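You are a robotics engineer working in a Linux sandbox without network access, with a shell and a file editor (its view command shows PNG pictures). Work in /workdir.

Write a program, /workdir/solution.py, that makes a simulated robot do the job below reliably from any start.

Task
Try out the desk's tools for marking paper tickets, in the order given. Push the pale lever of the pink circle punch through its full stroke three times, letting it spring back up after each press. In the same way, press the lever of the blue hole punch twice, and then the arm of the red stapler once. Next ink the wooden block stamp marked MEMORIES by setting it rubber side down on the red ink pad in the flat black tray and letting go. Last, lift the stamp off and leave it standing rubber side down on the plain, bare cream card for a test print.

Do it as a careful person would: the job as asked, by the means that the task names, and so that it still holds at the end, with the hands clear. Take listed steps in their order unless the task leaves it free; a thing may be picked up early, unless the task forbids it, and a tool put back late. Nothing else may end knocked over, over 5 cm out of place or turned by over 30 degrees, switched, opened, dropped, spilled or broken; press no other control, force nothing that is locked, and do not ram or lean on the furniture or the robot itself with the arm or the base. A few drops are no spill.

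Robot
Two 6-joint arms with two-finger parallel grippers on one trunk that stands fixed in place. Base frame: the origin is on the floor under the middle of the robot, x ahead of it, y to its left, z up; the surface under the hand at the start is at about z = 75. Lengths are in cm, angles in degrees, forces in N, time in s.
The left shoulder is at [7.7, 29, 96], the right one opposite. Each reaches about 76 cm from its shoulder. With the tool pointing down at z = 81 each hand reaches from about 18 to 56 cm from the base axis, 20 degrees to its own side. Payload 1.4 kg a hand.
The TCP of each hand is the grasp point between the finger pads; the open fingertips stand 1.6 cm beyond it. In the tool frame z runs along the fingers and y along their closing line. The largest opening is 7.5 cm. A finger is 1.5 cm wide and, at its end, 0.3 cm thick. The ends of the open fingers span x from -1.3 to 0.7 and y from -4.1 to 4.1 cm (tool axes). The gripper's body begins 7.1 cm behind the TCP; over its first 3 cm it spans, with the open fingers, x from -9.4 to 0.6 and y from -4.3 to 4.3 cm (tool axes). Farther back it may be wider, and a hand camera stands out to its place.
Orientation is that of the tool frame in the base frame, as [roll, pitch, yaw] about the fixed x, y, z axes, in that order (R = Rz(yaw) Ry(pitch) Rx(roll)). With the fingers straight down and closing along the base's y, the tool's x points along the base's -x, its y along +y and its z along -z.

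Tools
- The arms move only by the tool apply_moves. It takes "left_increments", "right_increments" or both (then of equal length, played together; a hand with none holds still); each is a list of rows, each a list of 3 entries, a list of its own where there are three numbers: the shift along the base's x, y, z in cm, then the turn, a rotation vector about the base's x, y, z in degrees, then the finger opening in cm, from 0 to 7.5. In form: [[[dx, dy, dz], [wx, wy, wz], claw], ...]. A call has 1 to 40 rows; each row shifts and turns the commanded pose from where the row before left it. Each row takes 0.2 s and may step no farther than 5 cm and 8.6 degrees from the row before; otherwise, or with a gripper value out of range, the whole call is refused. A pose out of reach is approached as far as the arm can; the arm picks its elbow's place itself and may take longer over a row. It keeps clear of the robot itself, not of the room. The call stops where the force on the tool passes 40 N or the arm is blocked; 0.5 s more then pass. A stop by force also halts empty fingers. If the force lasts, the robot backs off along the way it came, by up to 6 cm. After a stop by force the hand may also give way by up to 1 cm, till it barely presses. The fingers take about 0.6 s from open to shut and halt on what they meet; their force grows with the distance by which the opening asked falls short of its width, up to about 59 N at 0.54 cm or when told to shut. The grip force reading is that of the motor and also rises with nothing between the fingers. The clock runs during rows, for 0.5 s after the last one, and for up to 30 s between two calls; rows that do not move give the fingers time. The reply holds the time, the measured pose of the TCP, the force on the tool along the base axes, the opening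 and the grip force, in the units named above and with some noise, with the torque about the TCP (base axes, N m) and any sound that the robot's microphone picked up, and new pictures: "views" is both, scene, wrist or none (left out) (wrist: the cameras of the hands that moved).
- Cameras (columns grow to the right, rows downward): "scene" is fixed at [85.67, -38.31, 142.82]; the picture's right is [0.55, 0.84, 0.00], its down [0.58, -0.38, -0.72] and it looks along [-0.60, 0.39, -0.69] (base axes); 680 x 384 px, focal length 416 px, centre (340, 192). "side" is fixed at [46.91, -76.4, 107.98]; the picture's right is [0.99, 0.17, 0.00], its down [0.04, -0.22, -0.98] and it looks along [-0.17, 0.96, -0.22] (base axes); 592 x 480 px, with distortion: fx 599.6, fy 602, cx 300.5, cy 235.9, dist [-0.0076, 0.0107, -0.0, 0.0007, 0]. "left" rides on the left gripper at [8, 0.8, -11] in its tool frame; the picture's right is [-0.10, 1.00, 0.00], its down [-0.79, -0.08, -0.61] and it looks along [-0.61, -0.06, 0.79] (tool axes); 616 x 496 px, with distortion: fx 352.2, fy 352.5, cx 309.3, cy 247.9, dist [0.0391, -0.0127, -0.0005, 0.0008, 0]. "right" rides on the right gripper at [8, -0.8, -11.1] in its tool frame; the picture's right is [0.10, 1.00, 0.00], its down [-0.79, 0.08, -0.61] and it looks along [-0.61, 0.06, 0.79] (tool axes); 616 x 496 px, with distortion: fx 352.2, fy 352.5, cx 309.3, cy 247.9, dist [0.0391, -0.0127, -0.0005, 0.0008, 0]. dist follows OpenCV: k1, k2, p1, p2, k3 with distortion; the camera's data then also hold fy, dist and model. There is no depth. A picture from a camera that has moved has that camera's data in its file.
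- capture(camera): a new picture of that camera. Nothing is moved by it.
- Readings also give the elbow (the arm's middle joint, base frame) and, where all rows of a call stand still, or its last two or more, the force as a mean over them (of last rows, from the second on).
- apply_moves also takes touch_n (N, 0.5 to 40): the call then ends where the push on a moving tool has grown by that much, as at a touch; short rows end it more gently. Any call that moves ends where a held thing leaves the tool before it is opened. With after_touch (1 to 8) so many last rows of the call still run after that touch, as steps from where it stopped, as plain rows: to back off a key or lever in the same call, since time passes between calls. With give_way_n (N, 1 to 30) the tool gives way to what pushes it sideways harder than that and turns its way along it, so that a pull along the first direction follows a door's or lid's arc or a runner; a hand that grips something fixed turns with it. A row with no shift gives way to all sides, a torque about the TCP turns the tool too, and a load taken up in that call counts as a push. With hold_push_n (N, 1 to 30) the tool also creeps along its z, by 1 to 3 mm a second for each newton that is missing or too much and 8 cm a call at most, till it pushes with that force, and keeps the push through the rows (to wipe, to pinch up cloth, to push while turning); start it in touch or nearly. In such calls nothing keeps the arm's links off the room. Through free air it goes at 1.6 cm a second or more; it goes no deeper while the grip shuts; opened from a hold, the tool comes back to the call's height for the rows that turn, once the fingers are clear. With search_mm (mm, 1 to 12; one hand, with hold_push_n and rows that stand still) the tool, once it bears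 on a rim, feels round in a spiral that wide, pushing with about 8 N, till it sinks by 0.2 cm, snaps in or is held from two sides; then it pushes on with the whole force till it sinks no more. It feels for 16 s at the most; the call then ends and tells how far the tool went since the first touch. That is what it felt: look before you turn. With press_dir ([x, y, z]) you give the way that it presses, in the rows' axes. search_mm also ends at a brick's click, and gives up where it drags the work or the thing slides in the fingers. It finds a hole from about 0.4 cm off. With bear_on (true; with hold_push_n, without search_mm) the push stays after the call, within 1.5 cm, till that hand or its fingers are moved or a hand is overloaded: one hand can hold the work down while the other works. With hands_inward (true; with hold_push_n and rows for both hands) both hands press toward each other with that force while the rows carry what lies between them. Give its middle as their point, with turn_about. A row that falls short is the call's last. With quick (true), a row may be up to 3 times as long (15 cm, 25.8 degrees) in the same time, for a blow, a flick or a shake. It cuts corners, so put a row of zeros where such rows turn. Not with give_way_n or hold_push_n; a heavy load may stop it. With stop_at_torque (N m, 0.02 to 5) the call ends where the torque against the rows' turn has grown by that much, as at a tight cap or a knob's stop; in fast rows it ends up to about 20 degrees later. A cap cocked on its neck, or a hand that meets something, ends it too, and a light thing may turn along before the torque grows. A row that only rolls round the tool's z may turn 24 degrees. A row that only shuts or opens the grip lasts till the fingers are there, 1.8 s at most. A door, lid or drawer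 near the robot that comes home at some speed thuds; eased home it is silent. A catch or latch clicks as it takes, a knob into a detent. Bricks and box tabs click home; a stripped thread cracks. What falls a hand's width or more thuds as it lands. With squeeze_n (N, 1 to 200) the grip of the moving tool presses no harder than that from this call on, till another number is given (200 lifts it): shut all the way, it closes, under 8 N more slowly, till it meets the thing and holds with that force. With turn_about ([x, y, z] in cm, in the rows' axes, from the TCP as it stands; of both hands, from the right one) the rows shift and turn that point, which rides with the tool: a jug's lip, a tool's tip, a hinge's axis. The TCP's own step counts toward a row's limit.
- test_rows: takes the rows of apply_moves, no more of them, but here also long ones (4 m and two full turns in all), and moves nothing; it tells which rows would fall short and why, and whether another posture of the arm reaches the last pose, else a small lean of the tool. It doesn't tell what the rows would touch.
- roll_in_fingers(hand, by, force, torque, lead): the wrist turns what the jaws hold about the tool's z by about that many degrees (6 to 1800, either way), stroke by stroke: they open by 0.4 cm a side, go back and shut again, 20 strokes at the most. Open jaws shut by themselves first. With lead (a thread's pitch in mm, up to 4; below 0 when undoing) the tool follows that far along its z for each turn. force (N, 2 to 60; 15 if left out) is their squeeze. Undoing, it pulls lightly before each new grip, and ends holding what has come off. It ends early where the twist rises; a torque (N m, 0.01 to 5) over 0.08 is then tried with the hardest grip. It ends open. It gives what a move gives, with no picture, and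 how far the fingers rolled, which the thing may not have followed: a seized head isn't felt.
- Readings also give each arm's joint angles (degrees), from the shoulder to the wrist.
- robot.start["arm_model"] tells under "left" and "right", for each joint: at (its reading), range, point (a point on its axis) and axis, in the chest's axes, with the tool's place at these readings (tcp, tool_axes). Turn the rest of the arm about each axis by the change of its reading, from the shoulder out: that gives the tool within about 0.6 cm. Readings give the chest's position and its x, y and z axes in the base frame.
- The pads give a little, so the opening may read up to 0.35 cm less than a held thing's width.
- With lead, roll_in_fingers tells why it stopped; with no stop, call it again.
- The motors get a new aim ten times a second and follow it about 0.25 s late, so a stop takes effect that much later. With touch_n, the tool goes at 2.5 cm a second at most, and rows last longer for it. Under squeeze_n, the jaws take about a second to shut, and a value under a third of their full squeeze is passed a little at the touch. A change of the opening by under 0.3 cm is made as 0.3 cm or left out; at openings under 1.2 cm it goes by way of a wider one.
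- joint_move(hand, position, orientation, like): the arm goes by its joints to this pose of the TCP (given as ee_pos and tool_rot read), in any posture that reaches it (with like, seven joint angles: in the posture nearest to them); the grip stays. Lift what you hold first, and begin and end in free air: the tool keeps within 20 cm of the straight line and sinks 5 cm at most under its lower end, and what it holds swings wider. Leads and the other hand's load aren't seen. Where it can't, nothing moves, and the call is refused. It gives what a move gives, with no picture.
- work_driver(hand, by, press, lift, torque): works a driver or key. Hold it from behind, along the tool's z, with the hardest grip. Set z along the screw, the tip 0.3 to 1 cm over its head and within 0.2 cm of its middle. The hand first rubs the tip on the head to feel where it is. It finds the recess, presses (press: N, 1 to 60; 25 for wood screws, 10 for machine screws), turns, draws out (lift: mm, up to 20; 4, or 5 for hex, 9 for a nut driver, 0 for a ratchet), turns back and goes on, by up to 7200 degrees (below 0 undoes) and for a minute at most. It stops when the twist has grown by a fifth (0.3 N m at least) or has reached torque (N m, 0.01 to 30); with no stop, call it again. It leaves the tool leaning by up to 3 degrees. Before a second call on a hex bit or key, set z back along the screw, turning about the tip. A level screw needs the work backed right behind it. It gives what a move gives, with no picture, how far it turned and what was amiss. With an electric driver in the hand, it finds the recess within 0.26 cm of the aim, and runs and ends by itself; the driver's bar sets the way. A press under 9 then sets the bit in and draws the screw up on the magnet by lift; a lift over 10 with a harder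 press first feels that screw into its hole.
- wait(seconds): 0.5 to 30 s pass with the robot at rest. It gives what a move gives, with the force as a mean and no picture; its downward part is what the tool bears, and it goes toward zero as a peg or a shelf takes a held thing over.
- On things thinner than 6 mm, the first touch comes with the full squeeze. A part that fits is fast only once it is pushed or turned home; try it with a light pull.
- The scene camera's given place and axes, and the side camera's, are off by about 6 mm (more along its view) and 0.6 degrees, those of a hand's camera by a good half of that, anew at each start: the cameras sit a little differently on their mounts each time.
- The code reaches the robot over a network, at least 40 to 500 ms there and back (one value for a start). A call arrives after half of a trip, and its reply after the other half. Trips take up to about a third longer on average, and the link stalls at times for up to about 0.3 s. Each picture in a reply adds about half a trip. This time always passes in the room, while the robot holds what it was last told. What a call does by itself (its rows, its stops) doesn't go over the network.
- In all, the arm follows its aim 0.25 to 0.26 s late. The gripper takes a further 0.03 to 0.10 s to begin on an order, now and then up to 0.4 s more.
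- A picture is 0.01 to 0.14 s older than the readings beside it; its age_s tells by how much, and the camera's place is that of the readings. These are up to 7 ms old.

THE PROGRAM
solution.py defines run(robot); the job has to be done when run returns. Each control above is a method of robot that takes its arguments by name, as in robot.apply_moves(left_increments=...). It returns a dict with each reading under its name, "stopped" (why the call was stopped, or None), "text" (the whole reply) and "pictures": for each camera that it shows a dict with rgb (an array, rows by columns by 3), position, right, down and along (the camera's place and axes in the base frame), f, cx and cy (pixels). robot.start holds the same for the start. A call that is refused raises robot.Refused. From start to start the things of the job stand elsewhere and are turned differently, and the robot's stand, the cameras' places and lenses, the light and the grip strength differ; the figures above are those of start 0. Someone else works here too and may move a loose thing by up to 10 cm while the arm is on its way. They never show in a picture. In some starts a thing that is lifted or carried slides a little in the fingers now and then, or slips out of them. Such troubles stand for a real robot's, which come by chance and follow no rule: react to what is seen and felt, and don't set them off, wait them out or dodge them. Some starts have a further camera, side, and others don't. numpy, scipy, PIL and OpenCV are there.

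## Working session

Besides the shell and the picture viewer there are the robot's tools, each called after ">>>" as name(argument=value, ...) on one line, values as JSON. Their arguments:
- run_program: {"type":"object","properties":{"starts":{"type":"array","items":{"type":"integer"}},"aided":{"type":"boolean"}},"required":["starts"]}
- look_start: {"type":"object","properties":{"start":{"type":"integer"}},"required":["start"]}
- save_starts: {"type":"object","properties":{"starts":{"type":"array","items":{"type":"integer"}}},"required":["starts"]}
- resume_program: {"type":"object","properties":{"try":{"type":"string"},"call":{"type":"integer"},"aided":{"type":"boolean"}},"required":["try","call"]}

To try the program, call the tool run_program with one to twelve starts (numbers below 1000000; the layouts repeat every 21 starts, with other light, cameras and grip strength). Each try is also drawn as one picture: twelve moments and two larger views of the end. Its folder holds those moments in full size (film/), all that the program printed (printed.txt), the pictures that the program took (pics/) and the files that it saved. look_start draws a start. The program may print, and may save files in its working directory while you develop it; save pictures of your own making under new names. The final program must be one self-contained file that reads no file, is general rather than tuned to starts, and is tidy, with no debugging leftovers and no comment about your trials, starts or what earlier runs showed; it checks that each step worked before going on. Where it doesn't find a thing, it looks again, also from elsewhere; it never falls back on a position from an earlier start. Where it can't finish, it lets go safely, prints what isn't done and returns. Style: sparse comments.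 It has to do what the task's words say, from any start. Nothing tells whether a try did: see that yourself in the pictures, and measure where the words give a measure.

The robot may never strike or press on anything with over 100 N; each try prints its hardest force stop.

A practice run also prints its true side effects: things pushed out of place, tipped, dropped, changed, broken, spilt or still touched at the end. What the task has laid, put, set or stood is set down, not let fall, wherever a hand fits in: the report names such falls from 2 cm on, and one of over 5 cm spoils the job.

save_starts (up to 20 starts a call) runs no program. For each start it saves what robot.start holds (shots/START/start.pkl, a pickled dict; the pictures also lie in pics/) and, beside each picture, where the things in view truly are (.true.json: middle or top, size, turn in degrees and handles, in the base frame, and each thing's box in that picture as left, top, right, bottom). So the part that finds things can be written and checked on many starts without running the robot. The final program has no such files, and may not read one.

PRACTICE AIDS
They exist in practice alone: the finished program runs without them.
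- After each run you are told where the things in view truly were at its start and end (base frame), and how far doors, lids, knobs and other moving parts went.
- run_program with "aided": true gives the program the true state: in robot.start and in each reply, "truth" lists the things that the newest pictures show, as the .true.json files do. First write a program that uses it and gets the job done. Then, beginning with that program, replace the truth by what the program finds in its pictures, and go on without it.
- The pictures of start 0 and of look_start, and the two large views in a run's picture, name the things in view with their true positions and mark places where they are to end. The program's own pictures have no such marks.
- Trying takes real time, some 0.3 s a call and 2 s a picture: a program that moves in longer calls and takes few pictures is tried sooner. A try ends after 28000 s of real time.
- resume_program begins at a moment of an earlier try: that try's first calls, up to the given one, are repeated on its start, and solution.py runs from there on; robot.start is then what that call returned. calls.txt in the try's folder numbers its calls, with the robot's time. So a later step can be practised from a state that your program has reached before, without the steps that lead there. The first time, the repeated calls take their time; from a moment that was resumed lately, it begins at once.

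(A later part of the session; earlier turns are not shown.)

>>> run_program(starts=[500001,500002,500003,500004,500005,500006,500007,500008,500009,500010,500011])

```text
start 500001: the program ran to its end; ended at 312 s after 192 calls; force stops 0; side effects: none; picture: runs/037_start500001/film.png
truly, at the start (base frame, cm): punch lever middle [39.5, 0.0, 80.8], turned to -14.0 degrees (shut -14.0, open 0.0); hole punch lever middle [38.0, -17.0, 80.8], turned to -0.0 degrees (shut 0.0, open 16.0); stapler arm middle [37.0, 14.9, 79.1], turned to -0.0 degrees (shut 0.0, open 9.0); rubber stamp middle [31.1, 15.0, 76.2], turned -98.0 degrees; red ink pad middle [33.8, 36.0, 75.8], turned -162.0 degrees; card middle [54.5, -16.4, 75.0], turned -111.0 degrees; punch ram middle [39.0, 0.0, 78.8], slid to 1.22 (shut -0.1, open 1.4); card strip middle [36.2, -2.0, 76.2], turned -90.0 degrees; circle punch middle [37.9, 0.0, 77.5], turned -90.0 degrees; hole punch middle [39.0, -17.0, 76.9], turned -90.0 degrees; stapler middle [37.0, 15.0, 76.6], turned -90.0 degrees; self-adhesive button middle [57.1, 32.5, 75.4], turned -70.0 degrees; self-adhesive button middle [61.5, -13.5, 75.3], turned -40.0 degrees; self-adhesive button middle [62.0, -3.5, 75.3], turned -90.0 degrees; self-adhesive button middle [62.5, -8.5, 75.3], turned -65.0 degrees; card strip middle [53.0, -31.5, 75.0], turned -93.0 degrees
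truly, at the end (base frame, cm): punch lever middle [39.6, 0.0, 80.8], turned to -14.0 degrees (shut -14.0, open 0.0); hole punch lever middle [38.0, -17.0, 80.8], turned to -0.0 degrees (shut 0.0, open 16.0); stapler arm middle [37.0, 14.8, 79.1], turned to -0.0 degrees (shut 0.0, open 9.0); rubber stamp middle [53.8, -15.6, 76.3], turned -126.0 degrees; red ink pad middle [33.8, 36.0, 75.8], turned -162.0 degrees; card middle [54.7, -16.6, 75.0], turned -110.0 degrees; hole punch middle [39.1, -17.0, 76.9], turned -90.0 degrees; card strip middle [53.0, -31.5, 75.0], turned -93.0 degrees; stapler middle [37.0, 15.0, 76.6], turned -90.0 degrees; black paper offcut middle [51.6, 63.6, 75.0], its own corners [[47.5, 64.3, 75.0], [50.8, 60.1, 75.0], [55.4, 62.5, 75.0], [52.6, 67.7, 75.0]], 100% lying open; film strip paper middle [54.3, 59.0, 75.0], its own corners [[51.6, 59.8, 75.0], [52.7, 56.6, 75.0], [57.0, 58.1, 75.0], [56.0, 61.4, 75.0]], 100% lying open; paper camera middle [54.3, 61.2, 75.2], its own corners [[52.5, 63.4, 75.2], [51.4, 60.8, 75.2], [56.1, 59.0, 75.2], [57.2, 61.5, 75.3]], 100% lying open; self-adhesive button middle [57.1, 32.5, 75.4], turned -70.0 degrees; short piece of twine middle [59.1, 33.7, 75.3]; white tape roll middle [54.4, 66.8, 75.7], turned -90.0 degrees; starry paper card middle [53.8, 67.6, 75.1], its own corners [[51.7, 71.1, 75.1], [51.2, 63.6, 75.1], [56.0, 64.1, 75.2], [56.2, 71.6, 75.2]], 100% lying open
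truly, parts that move: punch lever turns from -14 (shut) to 0 (open) degrees: -14 at the start, -14 to 0 on the way, -14 at the end; hole punch lever turns from 0 (shut) to 16 (open) degrees: -0 at the start, -0 to 16 on the way, -0 at the end; stapler arm turns from 0 (shut) to 9 (open) degrees: -0 at the start, -0 to 9 on the way, -0 at the end; punch ram slides from -1 (shut) to 14 (open) mm: 12.2 at the start, -0 to 12.2 on the way, 12.2 at the end

start 500002: the program ran to its end; ended at 377 s after 212 calls; force stops 0; side effects: none; picture: runs/037_start500002/film.png
truly, at the start (base frame, cm): punch lever middle [44.5, 0.0, 80.8], turned to -14.0 degrees (shut -14.0, open 0.0); hole punch lever middle [43.0, -17.0, 80.8], turned to -0.0 degrees (shut 0.0, open 16.0); stapler arm middle [42.0, 14.9, 79.1], turned to -0.0 degrees (shut 0.0, open 9.0); rubber stamp middle [24.4, 23.1, 76.2], turned -60.0 degrees; red ink pad middle [43.4, 35.0, 75.8], turned -86.0 degrees; card middle [61.0, 4.9, 75.0], turned -49.0 degrees; stapler middle [42.0, 15.0, 76.6], turned -90.0 degrees; punch ram middle [44.0, 0.0, 78.8], slid to 1.22 (shut -0.1, open 1.4); circle punch middle [42.9, 0.0, 77.5], turned -90.0 degrees; card strip middle [41.2, -2.0, 76.2], turned -90.0 degrees; hole punch middle [44.0, -17.0, 76.9], turned -90.0 degrees; card strip middle [58.0, -31.5, 75.0], turned -93.0 degrees; self-adhesive button middle [62.1, 32.5, 75.4], turned -70.0 degrees; short piece of twine middle [64.1, 33.7, 75.3]; heart sticker middle [65.3, 30.0, 75.2], turned -90.0 degrees; long piece of twine middle [67.8, 22.0, 75.5]
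truly, at the end (base frame, cm): punch lever middle [44.6, 0.0, 80.8], turned to -14.0 degrees (shut -14.0, open 0.0); hole punch lever middle [43.0, -17.0, 80.8], turned to -0.0 degrees (shut 0.0, open 16.0); stapler arm middle [42.0, 14.8, 79.1], turned to -0.0 degrees (shut 0.0, open 9.0); rubber stamp middle [59.7, 5.2, 76.3], turned 146.0 degrees; red ink pad middle [43.3, 35.0, 75.8], turned -86.0 degrees; card middle [61.0, 4.9, 75.0], turned -49.0 degrees; hole punch middle [44.1, -17.0, 76.9], turned -90.0 degrees; stapler middle [42.0, 15.0, 76.6], turned -90.0 degrees; card strip middle [58.0, -31.5, 75.0], turned -93.0 degrees; black paper offcut middle [56.6, 63.6, 75.0], its own corners [[52.5, 64.3, 75.0], [55.8, 60.1, 75.0], [60.4, 62.5, 75.0], [57.6, 67.7, 75.0]], 100% lying open; film strip paper middle [59.3, 59.0, 75.0], its own corners [[56.6, 59.8, 75.0], [57.7, 56.6, 75.0], [62.0, 58.1, 75.0], [61.0, 61.4, 75.0]], 100% lying open; paper camera middle [59.3, 61.2, 75.2], its own corners [[57.5, 63.4, 75.2], [56.4, 60.8, 75.2], [61.1, 59.0, 75.2], [62.2, 61.5, 75.3]], 100% lying open
truly, parts that move: punch lever turns from -14 (shut) to 0 (open) degrees: -14 at the start, -14 to 0 on the way, -14 at the end; hole punch lever turns from 0 (shut) to 16 (open) degrees: -0 at the start, -0 to 16 on the way, -0 at the end; stapler arm turns from 0 (shut) to 9 (open) degrees: -0 at the start, -0 to 9 on the way, -0 at the end; punch ram slides from -1 (shut) to 14 (open) mm: 12.2 at the start, -0 to 12.2 on the way, 12.2 at the end
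Trying again: the stamp has been moved.

start 500003: the program ran to its end; ended at 314 s after 187 calls; force stops 1, the hardest at 40 N; side effects: none; picture: runs/037_start500003/film.png
truly, at the start (base frame, cm): punch lever middle [44.5, -5.0, 80.8], turned to -14.0 degrees (shut -14.0, open 0.0); hole punch lever middle [43.0, -22.0, 80.8], turned to -0.0 degrees (shut 0.0, open 16.0); stapler arm middle [42.0, 9.9, 79.1], turned to -0.0 degrees (shut 0.0, open 9.0); rubber stamp middle [41.0, 33.3, 76.2], turned -110.0 degrees; red ink pad middle [44.7, 23.9, 75.8], turned 169.0 degrees; card middle [56.9, -5.7, 75.0], turned 83.0 degrees; stapler middle [42.0, 10.0, 76.6], turned -90.0 degrees; hole punch middle [44.0, -22.0, 76.9], turned -90.0 degrees; punch ram middle [44.0, -5.0, 78.8], slid to 1.22 (shut -0.1, open 1.4); circle punch middle [42.9, -5.0, 77.5], turned -90.0 degrees; card strip middle [58.0, -36.5, 75.0], turned -93.0 degrees; card strip middle [41.2, -7.0, 76.2], turned -90.0 degrees; self-adhesive button middle [62.1, 27.5, 75.4], turned -70.0 degrees; short piece of twine middle [64.1, 28.7, 75.3]; heart sticker middle [65.3, 25.0, 75.2], turned -90.0 degrees; long piece of twine middle [67.8, 17.0, 75.5]
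truly, at the end (base frame, cm): punch lever middle [44.6, -5.0, 80.8], turned to -14.0 degrees (shut -14.0, open 0.0); hole punch lever middle [43.0, -22.0, 80.8], turned to -0.0 degrees (shut 0.0, open 16.0); stapler arm middle [42.0, 9.8, 79.1], turned to -0.0 degrees (shut 0.0, open 9.0); rubber stamp middle [57.3, -5.1, 76.3], turned 104.0 degrees; red ink pad middle [44.7, 24.0, 75.8], turned 169.0 degrees; card middle [57.2, -6.0, 75.0], turned 83.0 degrees; hole punch middle [44.0, -22.0, 76.9], turned -90.0 degrees; black paper offcut middle [56.6, 58.6, 75.0], its own corners [[52.5, 59.3, 75.0], [55.8, 55.1, 75.0], [60.4, 57.5, 75.0], [57.6, 62.7, 75.0]], 100% lying open; card strip middle [58.0, -36.5, 75.0], turned -93.0 degrees; film strip paper middle [59.3, 54.0, 75.0], its own corners [[56.6, 54.8, 75.0], [57.7, 51.6, 75.0], [62.0, 53.1, 75.0], [61.0, 56.4, 75.0]], 100% lying open; paper camera middle [59.3, 56.2, 75.2], its own corners [[57.5, 58.4, 75.2], [56.4, 55.8, 75.2], [61.1, 54.0, 75.2], [62.2, 56.5, 75.3]], 100% lying open; white tape roll middle [59.4, 61.8, 75.7], turned -90.0 degrees; starry paper card middle [58.8, 62.6, 75.1], its own corners [[56.7, 66.1, 75.1], [56.2, 58.6, 75.1], [61.0, 59.1, 75.2], [61.2, 66.6, 75.2]], 100% lying open; paper ticket middle [59.5, 61.9, 75.2], its own corners [[57.6, 62.7, 75.2], [59.5, 59.7, 75.2], [61.4, 61.0, 75.3], [59.4, 64.0, 75.2]], 100% lying open
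truly, parts that move: punch lever turns from -14 (shut) to 0 (open) degrees: -14 at the start, -14 to 0 on the way, -14 at the end; hole punch lever turns from 0 (shut) to 16 (open) degrees: -0 at the start, -0 to 16 on the way, -0 at the end; stapler arm turns from 0 (shut) to 9 (open) degrees: -0 at the start, -0 to 9 on the way, -0 at the end; punch ram slides from -1 (shut) to 14 (open) mm: 12.2 at the start, -0 to 12.2 on the way, 12.2 at the end

start 500004: the program ran to its end; ended at 382 s after 224 calls; force stops 1, the hardest at 40 N; side effects: none; picture: runs/037_start500004/film.png
truly, at the start (base frame, cm): punch lever middle [49.5, -10.0, 80.8], turned to -14.0 degrees (shut -14.0, open 0.0); hole punch lever middle [48.0, -27.0, 80.8], turned to -0.0 degrees (shut 0.0, open 16.0); stapler arm middle [47.0, 4.9, 79.1], turned to -0.0 degrees (shut 0.0, open 9.0); rubber stamp middle [36.4, 33.3, 76.2], turned -25.0 degrees; red ink pad middle [51.7, 25.6, 75.8], turned -74.0 degrees; card middle [62.7, -9.3, 75.0], turned 176.0 degrees; stapler middle [47.0, 5.0, 76.6], turned -90.0 degrees; hole punch middle [49.0, -27.0, 76.9], turned -90.0 degrees; punch ram middle [49.0, -10.0, 78.8], slid to 1.22 (shut -0.1, open 1.4); card strip middle [46.2, -12.0, 76.2], turned -90.0 degrees; circle punch middle [47.9, -10.0, 77.5], turned -90.0 degrees; card strip middle [63.0, -41.5, 75.0], turned -93.0 degrees
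truly, at the end (base frame, cm): punch lever middle [49.6, -10.0, 80.8], turned to -14.0 degrees (shut -14.0, open 0.0); hole punch lever middle [48.0, -27.0, 80.8], turned to -0.0 degrees (shut 0.0, open 16.0); stapler arm middle [47.0, 4.8, 79.1], turned to -0.0 degrees (shut 0.0, open 9.0); rubber stamp middle [63.6, -9.1, 76.3], turned -108.0 degrees; red ink pad middle [51.7, 25.6, 75.8], turned -74.0 degrees; card middle [63.1, -9.1, 75.0], turned 178.0 degrees; hole punch middle [49.1, -27.0, 76.9], turned -90.0 degrees; black paper offcut middle [61.6, 53.6, 75.0], its own corners [[57.5, 54.3, 75.0], [60.8, 50.1, 75.0], [65.4, 52.5, 75.0], [62.6, 57.7, 75.0]], 100% lying open; card strip middle [63.0, -41.5, 75.0], turned -93.0 degrees; card strip middle [46.2, -12.0, 76.2], turned -90.0 degrees
truly, parts that move: punch lever turns from -14 (shut) to 0 (open) degrees: -14 at the start, -14 to 0 on the way, -14 at the end; hole punch lever turns from 0 (shut) to 16 (open) degrees: -0 at the start, -0 to 16 on the way, -0 at the end; stapler arm turns from 0 (shut) to 9 (open) degrees: -0 at the start, -0 to 9 on the way, -0 at the end; punch ram slides from -1 (shut) to 14 (open) mm: 12.2 at the start, -0 to 12.2 on the way, 12.2 at the end

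start 500005: the program ran to its end; ended at 344 s after 210 calls; force stops 0; side effects: none; picture: runs/037_start500005/film.png
truly, at the start (base frame, cm): punch lever middle [44.5, 0.0, 80.8], turned to -14.0 degrees (shut -14.0, open 0.0); hole punch lever middle [43.0, -17.0, 80.8], turned to -0.0 degrees (shut 0.0, open 16.0); stapler arm middle [42.0, 14.9, 79.1], turned to -0.0 degrees (shut 0.0, open 9.0); rubber stamp middle [29.8, 29.6, 76.2], turned 50.0 degrees; red ink pad middle [47.6, 31.4, 75.8], turned 12.0 degrees; card middle [60.0, 3.4, 75.0], turned -63.0 degrees; card strip middle [41.2, -2.0, 76.2], turned -90.0 degrees; punch ram middle [44.0, 0.0, 78.8], slid to 1.22 (shut -0.1, open 1.4); circle punch middle [42.9, 0.0, 77.5], turned -90.0 degrees; hole punch middle [44.0, -17.0, 76.9], turned -90.0 degrees; stapler middle [42.0, 15.0, 76.6], turned -90.0 degrees; self-adhesive button middle [62.1, 32.5, 75.4], turned -70.0 degrees; short piece of twine middle [64.1, 33.7, 75.3]
truly, at the end (base frame, cm): punch lever middle [44.6, 0.0, 80.8], turned to -14.0 degrees (shut -14.0, open 0.0); hole punch lever middle [43.0, -17.0, 80.8], turned to -0.0 degrees (shut 0.0, open 16.0); stapler arm middle [42.0, 14.8, 79.1], turned to -0.0 degrees (shut 0.0, open 9.0); rubber stamp middle [60.1, 3.4, 76.3], turned -64.0 degrees; red ink pad middle [47.6, 31.4, 75.8], turned 12.0 degrees; card middle [60.1, 3.4, 75.0], turned -63.0 degrees; hole punch middle [44.0, -17.0, 76.9], turned -90.0 degrees; stapler middle [42.0, 15.0, 76.6], turned -90.0 degrees; card strip middle [58.0, -31.5, 75.0], turned -93.0 degrees; black paper offcut middle [56.6, 63.6, 75.0], its own corners [[52.5, 64.2, 75.0], [55.8, 60.1, 75.0],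 [60.4, 62.5, 75.0], [57.6, 67.7, 75.0]], 100% lying open; film strip paper middle [59.3, 58.9, 75.0], its own corners [[56.6, 59.8, 75.0], [57.7, 56.6, 75.0], [62.0, 58.1, 75.0], [61.0, 61.3, 75.0]], 100% lying open; paper camera middle [59.3, 61.2, 75.2], its own corners [[57.5, 63.4, 75.2], [56.4, 60.8, 75.2], [61.1, 58.9, 75.2], [62.2, 61.5, 75.3]], 100% lying open
truly, parts that move: punch lever turns from -14 (shut) to 0 (open) degrees: -14 at the start, -14 to 0 on the way, -14 at the end; hole punch lever turns from 0 (shut) to 16 (open) degrees: -0 at the start, -0 to 16 on the way, -0 at the end; stapler arm turns from 0 (shut) to 9 (open) degrees: -0 at the start, -0 to 9 on the way, -0 at the end; punch ram slides from -1 (shut) to 14 (open) mm: 12.2 at the start, -0 to 12.2 on the way, 12.2 at the end
Trying again: the stamp has been moved.

start 500006: the program ran to its end; ended at 354 s after 183 calls; force stops 0; side effects: none; picture: runs/037_start500006/film.png
truly, at the start (base frame, cm): punch lever middle [44.5, -10.0, 80.8], turned to -14.0 degrees (shut -14.0, open 0.0); hole punch lever middle [43.0, -27.0, 80.8], turned to -0.0 degrees (shut 0.0, open 16.0); stapler arm middle [42.0, 4.9, 79.1], turned to -0.0 degrees (shut 0.0, open 9.0); rubber stamp middle [28.8, 11.3, 76.2], turned -128.0 degrees; red ink pad middle [41.5, 28.9, 75.8], turned -82.0 degrees; card middle [58.2, -10.6, 75.0], turned -26.0 degrees; stapler middle [42.0, 5.0, 76.6], turned -90.0 degrees; punch ram middle [44.0, -10.0, 78.8], slid to 1.22 (shut -0.1, open 1.4); circle punch middle [42.8, -10.0, 77.5], turned -90.0 degrees; card strip middle [41.2, -12.0, 76.2], turned -90.0 degrees; hole punch middle [44.0, -27.0, 76.9], turned -90.0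 degrees; card strip middle [58.0, -41.5, 75.0], turned -93.0 degrees; self-adhesive button middle [62.1, 22.5, 75.4], turned -70.0 degrees; short piece of twine middle [64.1, 23.7, 75.3]; heart sticker middle [65.3, 20.0, 75.2], turned -90.0 degrees; long piece of twine middle [67.8, 11.9, 75.5]
truly, at the end (base frame, cm): punch lever middle [44.6, -10.0, 80.8], turned to -14.0 degrees (shut -14.0, open 0.0); hole punch lever middle [43.0, -27.0, 80.8], turned to -0.0 degrees (shut 0.0, open 16.0); stapler arm middle [42.0, 4.8, 79.1], turned to -0.0 degrees (shut 0.0, open 9.0); rubber stamp middle [57.9, -10.1, 76.3], turned 107.0 degrees; red ink pad middle [41.6, 28.8, 75.8], turned -82.0 degrees; card middle [58.6, -10.9, 75.0], turned -26.0 degrees; hole punch middle [44.1, -27.0, 76.9], turned -90.0 degrees; card strip middle [58.0, -41.5, 75.0], turned -93.0 degrees; card strip middle [41.2, -12.0, 76.2], turned -90.0 degrees; punch ram middle [44.0, -10.0, 78.8], slid to 1.22 (shut -0.1, open 1.4)
truly, parts that move: punch lever turns from -14 (shut) to 0 (open) degrees: -14 at the start, -14 to 0 on the way, -14 at the end; hole punch lever turns from 0 (shut) to 16 (open) degrees: -0 at the start, -0 to 16 on the way, -0 at the end; stapler arm turns from 0 (shut) to 9 (open) degrees: -0 at the start, -0 to 9 on the way, -0 at the end; punch ram slides from -1 (shut) to 14 (open) mm: 12.2 at the start, -0 to 12.2 on the way, 12.2 at the end

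start 500007: the program ran to its end; ended at 338 s after 195 calls; force stops 0; side effects: none; picture: runs/037_start500007/film.png
truly, at the start (base frame, cm): punch lever middle [44.5, -10.0, 80.8], turned to -14.0 degrees (shut -14.0, open 0.0); hole punch lever middle [43.0, -27.0, 80.8], turned to -0.0 degrees (shut 0.0, open 16.0); stapler arm middle [42.0, 4.9, 79.1], turned to -0.0 degrees (shut 0.0, open 9.0); rubber stamp middle [40.3, 30.8, 76.2], turned -157.0 degrees; red ink pad middle [43.1, 21.4, 75.8], turned 34.0 degrees; card middle [60.6, -12.2, 75.0], turned 94.0 degrees; punch ram middle [44.0, -10.0, 78.8], slid to 1.22 (shut -0.1, open 1.4); card strip middle [41.2, -12.0, 76.2], turned -90.0 degrees; circle punch middle [42.8, -10.0, 77.5], turned -90.0 degrees; stapler middle [42.0, 5.0, 76.6], turned -90.0 degrees; hole punch middle [44.0, -27.0, 76.9], turned -90.0 degrees; self-adhesive button middle [62.1, 22.5, 75.4], turned -70.0 degrees; short piece of twine middle [64.1, 23.7, 75.3]; heart sticker middle [65.3, 20.0, 75.2], turned -90.0 degrees; self-adhesive button middle [67.0, -13.5, 75.3], turned -90.0 degrees; self-adhesive button middle [66.5, -23.5, 75.3], turned -40.0 degrees
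truly, at the end (base frame, cm): punch lever middle [44.6, -10.0, 80.8], turned to -14.0 degrees (shut -14.0, open 0.0); hole punch lever middle [43.0, -27.0, 80.8], turned to -0.0 degrees (shut 0.0, open 16.0); stapler arm middle [42.0, 4.8, 79.1], turned to -0.0 degrees (shut 0.0, open 9.0); rubber stamp middle [61.1, -12.6, 76.3], turned -108.0 degrees; red ink pad middle [43.1, 21.3, 75.8], turned 34.0 degrees; card middle [60.8, -12.1, 75.0], turned 95.0 degrees; hole punch middle [44.1, -27.0, 76.9], turned -90.0 degrees; black paper offcut middle [56.6, 53.6, 75.0], its own corners [[52.5, 54.2, 75.0], [55.8, 50.1, 75.0], [60.4, 52.5, 75.0], [57.6, 57.7, 75.0]], 100% lying open; card strip middle [58.0, -41.5, 75.0], turned -93.0 degrees; film strip paper middle [59.3, 48.9, 75.0], its own corners [[56.6, 49.8, 75.0], [57.7, 46.6, 75.0], [62.0, 48.1, 75.0], [61.0, 51.3, 75.0]], 100% lying open; card strip middle [41.2, -12.0, 76.2], turned -90.0 degrees; white tape roll middle [59.5, 56.8, 75.7], turned -90.0 degrees; punch ram middle [44.0, -10.0, 78.8], slid to 1.22 (shut -0.1, open 1.4); circle punch middle [42.9, -10.0, 77.5], turned -90.0 degrees
truly, parts that move: punch lever turns from -14 (shut) to 0 (open) degrees: -14 at the start, -14 to 0 on the way, -14 at the end; hole punch lever turns from 0 (shut) to 16 (open) degrees: -0 at the start, -0 to 16 on the way, -0 at the end; stapler arm turns from 0 (shut) to 9 (open) degrees: -0 at the start, -0 to 9 on the way, -0 at the end; punch ram slides from -1 (shut) to 14 (open) mm: 12.2 at the start, -0 to 12.2 on the way, 12.2 at the end

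start 500008: the program ran to its end; ended at 375 s after 190 calls; force stops 0; side effects: none; picture: runs/037_start500008/film.png
truly, at the start (base frame, cm): punch lever middle [44.5, -5.0, 80.8], turned to -14.0 degrees (shut -14.0, open 0.0); hole punch lever middle [43.0, -22.0, 80.8], turned to -0.0 degrees (shut 0.0, open 16.0); stapler arm middle [42.0, 9.9, 79.1], turned to -0.0 degrees (shut 0.0, open 9.0); rubber stamp middle [27.7, 20.3, 76.2], turned -122.0 degrees; red ink pad middle [41.4, 27.2, 75.8], turned 165.0 degrees; card middle [58.4, -4.9, 75.0], turned 153.0 degrees; stapler middle [42.0, 10.0, 76.6], turned -90.0 degrees; punch ram middle [44.0, -5.0, 78.8], slid to 1.22 (shut -0.1, open 1.4); circle punch middle [42.8, -5.0, 77.5], turned -90.0 degrees; card strip middle [41.2, -7.0, 76.2], turned -90.0 degrees; hole punch middle [44.0, -22.0, 76.9], turned -90.0 degrees; card strip middle [58.0, -36.5, 75.0], turned -93.0 degrees; self-adhesive button middle [62.1, 27.5, 75.4], turned -70.0 degrees; short piece of twine middle [64.1, 28.7, 75.3]; heart sticker middle [65.3, 25.0, 75.2], turned -90.0 degrees; long piece of twine middle [67.8, 16.9, 75.5]
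truly, at the end (base frame, cm): punch lever middle [44.6, -5.0, 80.8], turned to -14.0 degrees (shut -14.0, open 0.0); hole punch lever middle [43.0, -22.0, 80.8], turned to -0.0 degrees (shut 0.0, open 16.0); stapler arm middle [42.0, 9.8, 79.1], turned to -0.0 degrees (shut 0.0, open 9.0); rubber stamp middle [59.0, -5.0, 76.3], turned 116.0 degrees; red ink pad middle [41.4, 27.2, 75.8], turned 165.0 degrees; card middle [58.7, -5.1, 75.0], turned 153.0 degrees; hole punch middle [44.1, -22.0, 76.9], turned -90.0 degrees; card strip middle [58.0, -36.5, 75.0], turned -93.0 degrees; black paper offcut middle [56.6, 58.6, 75.0], its own corners [[52.5, 59.2, 75.0], [55.8, 55.1, 75.0], [60.4, 57.5, 75.0], [57.6, 62.7, 75.0]], 100% lying open; film strip paper middle [59.3, 53.9, 75.0], its own corners [[56.6, 54.8, 75.0], [57.7, 51.6, 75.0], [62.0, 53.1, 75.0], [61.0, 56.3, 75.0]], 100% lying open; paper camera middle [59.3, 56.2, 75.2], its own corners [[57.5, 58.4, 75.2], [56.4, 55.8, 75.2], [61.1, 53.9, 75.2], [62.2, 56.5, 75.3]], 100% lying open
truly, parts that move: punch lever turns from -14 (shut) to 0 (open) degrees: -14 at the start, -14 to 0 on the way, -14 at the end; hole punch lever turns from 0 (shut) to 16 (open) degrees: -0 at the start, -0 to 16 on the way, -0 at the end; stapler arm turns from 0 (shut) to 9 (open) degrees: -0 at the start, -0 to 9 on the way, -0 at the end; punch ram slides from -1 (shut) to 14 (open) mm: 12.2 at the start, -0 to 12.2 on the way, 12.2 at the end

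start 500009: the program ran to its end; ended at 373 s after 197 calls; force stops 0; side effects: none; picture: runs/037_start500009/film.png
truly, at the start (base frame, cm): punch lever middle [49.5, -5.0, 80.8], turned to -14.0 degrees (shut -14.0, open 0.0); hole punch lever middle [48.0, -22.0, 80.8], turned to -0.0 degrees (shut 0.0, open 16.0); stapler arm middle [47.0, 9.9, 79.1], turned to -0.0 degrees (shut 0.0, open 9.0); rubber stamp middle [41.4, 18.8, 76.2], turned 70.0 degrees; red ink pad middle [45.5, 37.6, 75.8], turned 20.0 degrees; card middle [68.9, -2.0, 75.0], turned -4.0 degrees; stapler middle [47.0, 10.0, 76.6], turned -90.0 degrees; punch ram middle [49.0, -5.0, 78.8], slid to 1.22 (shut -0.1, open 1.4); card strip middle [46.2, -7.0, 76.2], turned -90.0 degrees; circle punch middle [47.9, -5.0, 77.5], turned -90.0 degrees; hole punch middle [49.0, -22.0, 76.9], turned -90.0 degrees; card strip middle [63.0, -36.5, 75.0], turned -93.0 degrees
truly, at the end (base frame, cm): punch lever middle [49.6, -5.0, 80.8], turned to -14.0 degrees (shut -14.0, open 0.0); hole punch lever middle [48.0, -22.0, 80.8], turned to -0.0 degrees (shut 0.0, open 16.0); stapler arm middle [47.0, 9.8, 79.1], turned to -0.0 degrees (shut 0.0, open 9.0); rubber stamp middle [68.4, -2.3, 76.3], turned -26.0 degrees; red ink pad middle [45.3, 37.4, 75.8], turned 21.0 degrees; card middle [69.7, -2.2, 75.0], turned -4.0 degrees; hole punch middle [49.1, -22.0, 76.9], turned -90.0 degrees
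truly, parts that move: punch lever turns from -14 (shut) to 0 (open) degrees: -14 at the start, -14 to 0 on the way, -14 at the end; hole punch lever turns from 0 (shut) to 16 (open) degrees: -0 at the start, -0 to 16 on the way, -0 at the end; stapler arm turns from 0 (shut) to 9 (open) degrees: -0 at the start, -0 to 9 on the way, -0 at the end; punch ram slides from -1 (shut) to 14 (open) mm: 12.2 at the start, -0 to 12.2 on the way, 12.2 at the end

start 500010: the program ran to its end; ended at 363 s after 200 calls; force stops 0; side effects: none; picture: runs/037_start500010/film.png
truly, at the start (base frame, cm): punch lever middle [44.5, -5.0, 80.8], turned to -14.0 degrees (shut -14.0, open 0.0); hole punch lever middle [43.0, -22.0, 80.8], turned to -0.0 degrees (shut 0.0, open 16.0); stapler arm middle [42.0, 9.9, 79.1], turned to -0.0 degrees (shut 0.0, open 9.0); rubber stamp middle [32.0, 9.4, 76.2], turned 145.0 degrees; red ink pad middle [45.7, 26.4, 75.8], turned -137.0 degrees; card middle [57.5, -10.5, 75.0], turned 89.0 degrees; punch ram middle [44.0, -5.0, 78.8], slid to 1.22 (shut -0.1, open 1.4); card strip middle [41.2, -7.0, 76.2], turned -90.0 degrees; hole punch middle [44.0, -22.0, 76.9], turned -90.0 degrees; circle punch middle [42.8, -5.0, 77.5], turned -90.0 degrees; stapler middle [42.0, 10.0, 76.6], turned -90.0 degrees; card strip middle [58.0, -36.5, 75.0], turned -93.0 degrees; self-adhesive button middle [66.5, -18.5, 75.3], turned -40.0 degrees; self-adhesive button middle [67.0, -8.5, 75.3], turned -90.0 degrees; self-adhesive button middle [67.5, -13.5, 75.3], turned -65.0 degrees; self-adhesive button middle [67.5, -23.5, 75.3], turned -15.0 degrees
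truly, at the end (base frame, cm): punch lever middle [44.6, -5.0, 80.8], turned to -14.0 degrees (shut -14.0, open 0.0); hole punch lever middle [43.0, -22.0, 80.8], turned to -0.0 degrees (shut 0.0, open 16.0); stapler arm middle [42.0, 9.8, 79.1], turned to -0.0 degrees (shut 0.0, open 9.0); rubber stamp middle [57.9, -11.0, 76.3], turned -98.0 degrees; red ink pad middle [45.9, 26.3, 75.8], turned -138.0 degrees; card middle [57.8, -10.2, 75.0], turned 89.0 degrees; hole punch middle [44.1, -22.0, 76.9], turned -90.0 degrees; card strip middle [58.0, -36.5, 75.0], turned -93.0 degrees; film strip paper middle [59.3, 53.9, 75.0], its own corners [[56.6, 54.8, 75.0], [57.7, 51.6, 75.0], [62.0, 53.1, 75.0], [61.0, 56.3, 75.0]], 100% lying open
truly, parts that move: punch lever turns from -14 (shut) to 0 (open) degrees: -14 at the start, -14 to 0 on the way, -14 at the end; hole punch lever turns from 0 (shut) to 16 (open) degrees: -0 at the start, -0 to 16 on the way, -0 at the end; stapler arm turns from 0 (shut) to 9 (open) degrees: -0 at the start, -0 to 9 on the way, -0 at the end; punch ram slides from -1 (shut) to 14 (open) mm: 12.2 at the start, -0 to 12.2 on the way, 12.2 at the end

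start 500011: the program ran to its end; ended at 358 s after 193 calls; force stops 0; side effects: none; picture: runs/037_start500011/film.png
truly, at the start (base frame, cm): punch lever middle [39.5, -5.0, 80.8], turned to -14.0 degrees (shut -14.0, open 0.0); hole punch lever middle [38.0, -22.0, 80.8], turned to -0.0 degrees (shut 0.0, open 16.0); stapler arm middle [37.0, 9.9, 79.1], turned to -0.0 degrees (shut 0.0, open 9.0); rubber stamp middle [22.4, 29.9, 76.2], turned -115.0 degrees; red ink pad middle [40.2, 25.1, 75.8], turned 158.0 degrees; card middle [53.6, -3.1, 75.0], turned 145.0 degrees; stapler middle [37.0, 10.0, 76.6], turned -90.0 degrees; hole punch middle [39.0, -22.0, 76.9], turned -90.0 degrees; punch ram middle [39.0, -5.0, 78.8], slid to 1.22 (shut -0.1, open 1.4); self-adhesive button middle [57.1, 27.5, 75.4], turned -70.0 degrees; card strip middle [53.0, -36.5, 75.0], turned -93.0 degrees; circle punch middle [37.8, -5.0, 77.5], turned -90.0 degrees; short piece of twine middle [59.1, 28.7, 75.3]; heart sticker middle [60.3, 25.0, 75.2], turned -90.0 degrees; card strip middle [36.2, -7.0, 76.2], turned -90.0 degrees; long piece of twine middle [62.8, 16.9, 75.5]
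truly, at the end (base frame, cm): punch lever middle [39.6, -5.0, 80.8], turned to -14.0 degrees (shut -14.0, open 0.0); hole punch lever middle [38.0, -22.0, 80.8], turned to -0.0 degrees (shut 0.0, open 16.0); stapler arm middle [37.0, 9.8, 79.1], turned to -0.0 degrees (shut 0.0, open 9.0); rubber stamp middle [54.2, -3.1, 76.3], turned -35.0 degrees; red ink pad middle [40.3, 25.2, 75.8], turned 158.0 degrees; card middle [53.5, -3.3, 75.0], turned 145.0 degrees; hole punch middle [39.1, -22.0, 76.9], turned -90.0 degrees; card strip middle [53.0, -36.5, 75.0], turned -93.0 degrees; black paper offcut middle [51.6, 58.6, 75.0], its own corners [[47.5, 59.2, 75.0], [50.8, 55.1, 75.0], [55.4, 57.5, 75.0], [52.6, 62.7, 75.0]], 100% lying open; film strip paper middle [54.3, 54.0, 75.0], its own corners [[51.6, 54.8, 75.0], [52.7, 51.6, 75.0], [57.0, 53.1, 75.0], [56.0, 56.3, 75.0]], 100% lying open; paper camera middle [54.3, 56.2, 75.2], its own corners [[52.5, 58.4, 75.2], [51.4, 55.8, 75.2], [56.1, 53.9, 75.2], [57.2, 56.5, 75.3]], 100% lying open; seat ticket middle [54.2, 61.1, 75.2], its own corners [[53.0, 63.3, 75.2], [53.6, 58.6, 75.2], [55.2, 58.9, 75.2], [55.1, 63.6, 75.2]], 100% lying open; white tape roll middle [54.5, 61.8, 75.7], turned -90.0 degrees; starry paper card middle [53.8, 62.6, 75.1], its own corners [[51.7, 66.1, 75.1], [51.3, 58.6, 75.1], [56.0, 59.1, 75.2], [56.2, 66.6, 75.2]], 100% lying open; paper ticket middle [54.5, 61.9, 75.2], its own corners [[52.6, 62.7, 75.2], [54.6, 59.7, 75.2], [56.4, 61.0, 75.3], [54.4, 64.0, 75.2]], 100% lying open; round paper tag middle [57.7, 57.9, 75.3], its own corners [[55.8, 59.8, 75.2], [55.8, 55.8, 75.3], [59.7, 56.0, 75.4], [59.7, 60.1, 75.3]], 100% lying open
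truly, parts that move: punch lever turns from -14 (shut) to 0 (open) degrees: -14 at the start, -14 to 0 on the way, -14 at the end; hole punch lever turns from 0 (shut) to 16 (open) degrees: -0 at the start, -0 to 16 on the way, -0 at the end; stapler arm turns from 0 (shut) to 9 (open) degrees: -0 at the start, -0 to 9 on the way, -0 at the end; punch ram slides from -1 (shut) to 14 (open) mm: 12.2 at the start, -0 to 12.2 on the way, 12.2 at the end
Trying again: the stamp has been moved.
```

```bash
cd /workdir; cmp solution.py dev/final_037.py && echo same; wc -l solution.py; ls runs | tail -15
```

```text
same
1387 solution.py
036_start70027
036_start70030
036_start70032
036_start70033
037_start500001
037_start500002
037_start500003
037_start500004
037_start500005
037_start500006
037_start500007
037_start500008
037_start500009
037_start500010
037_start500011
```

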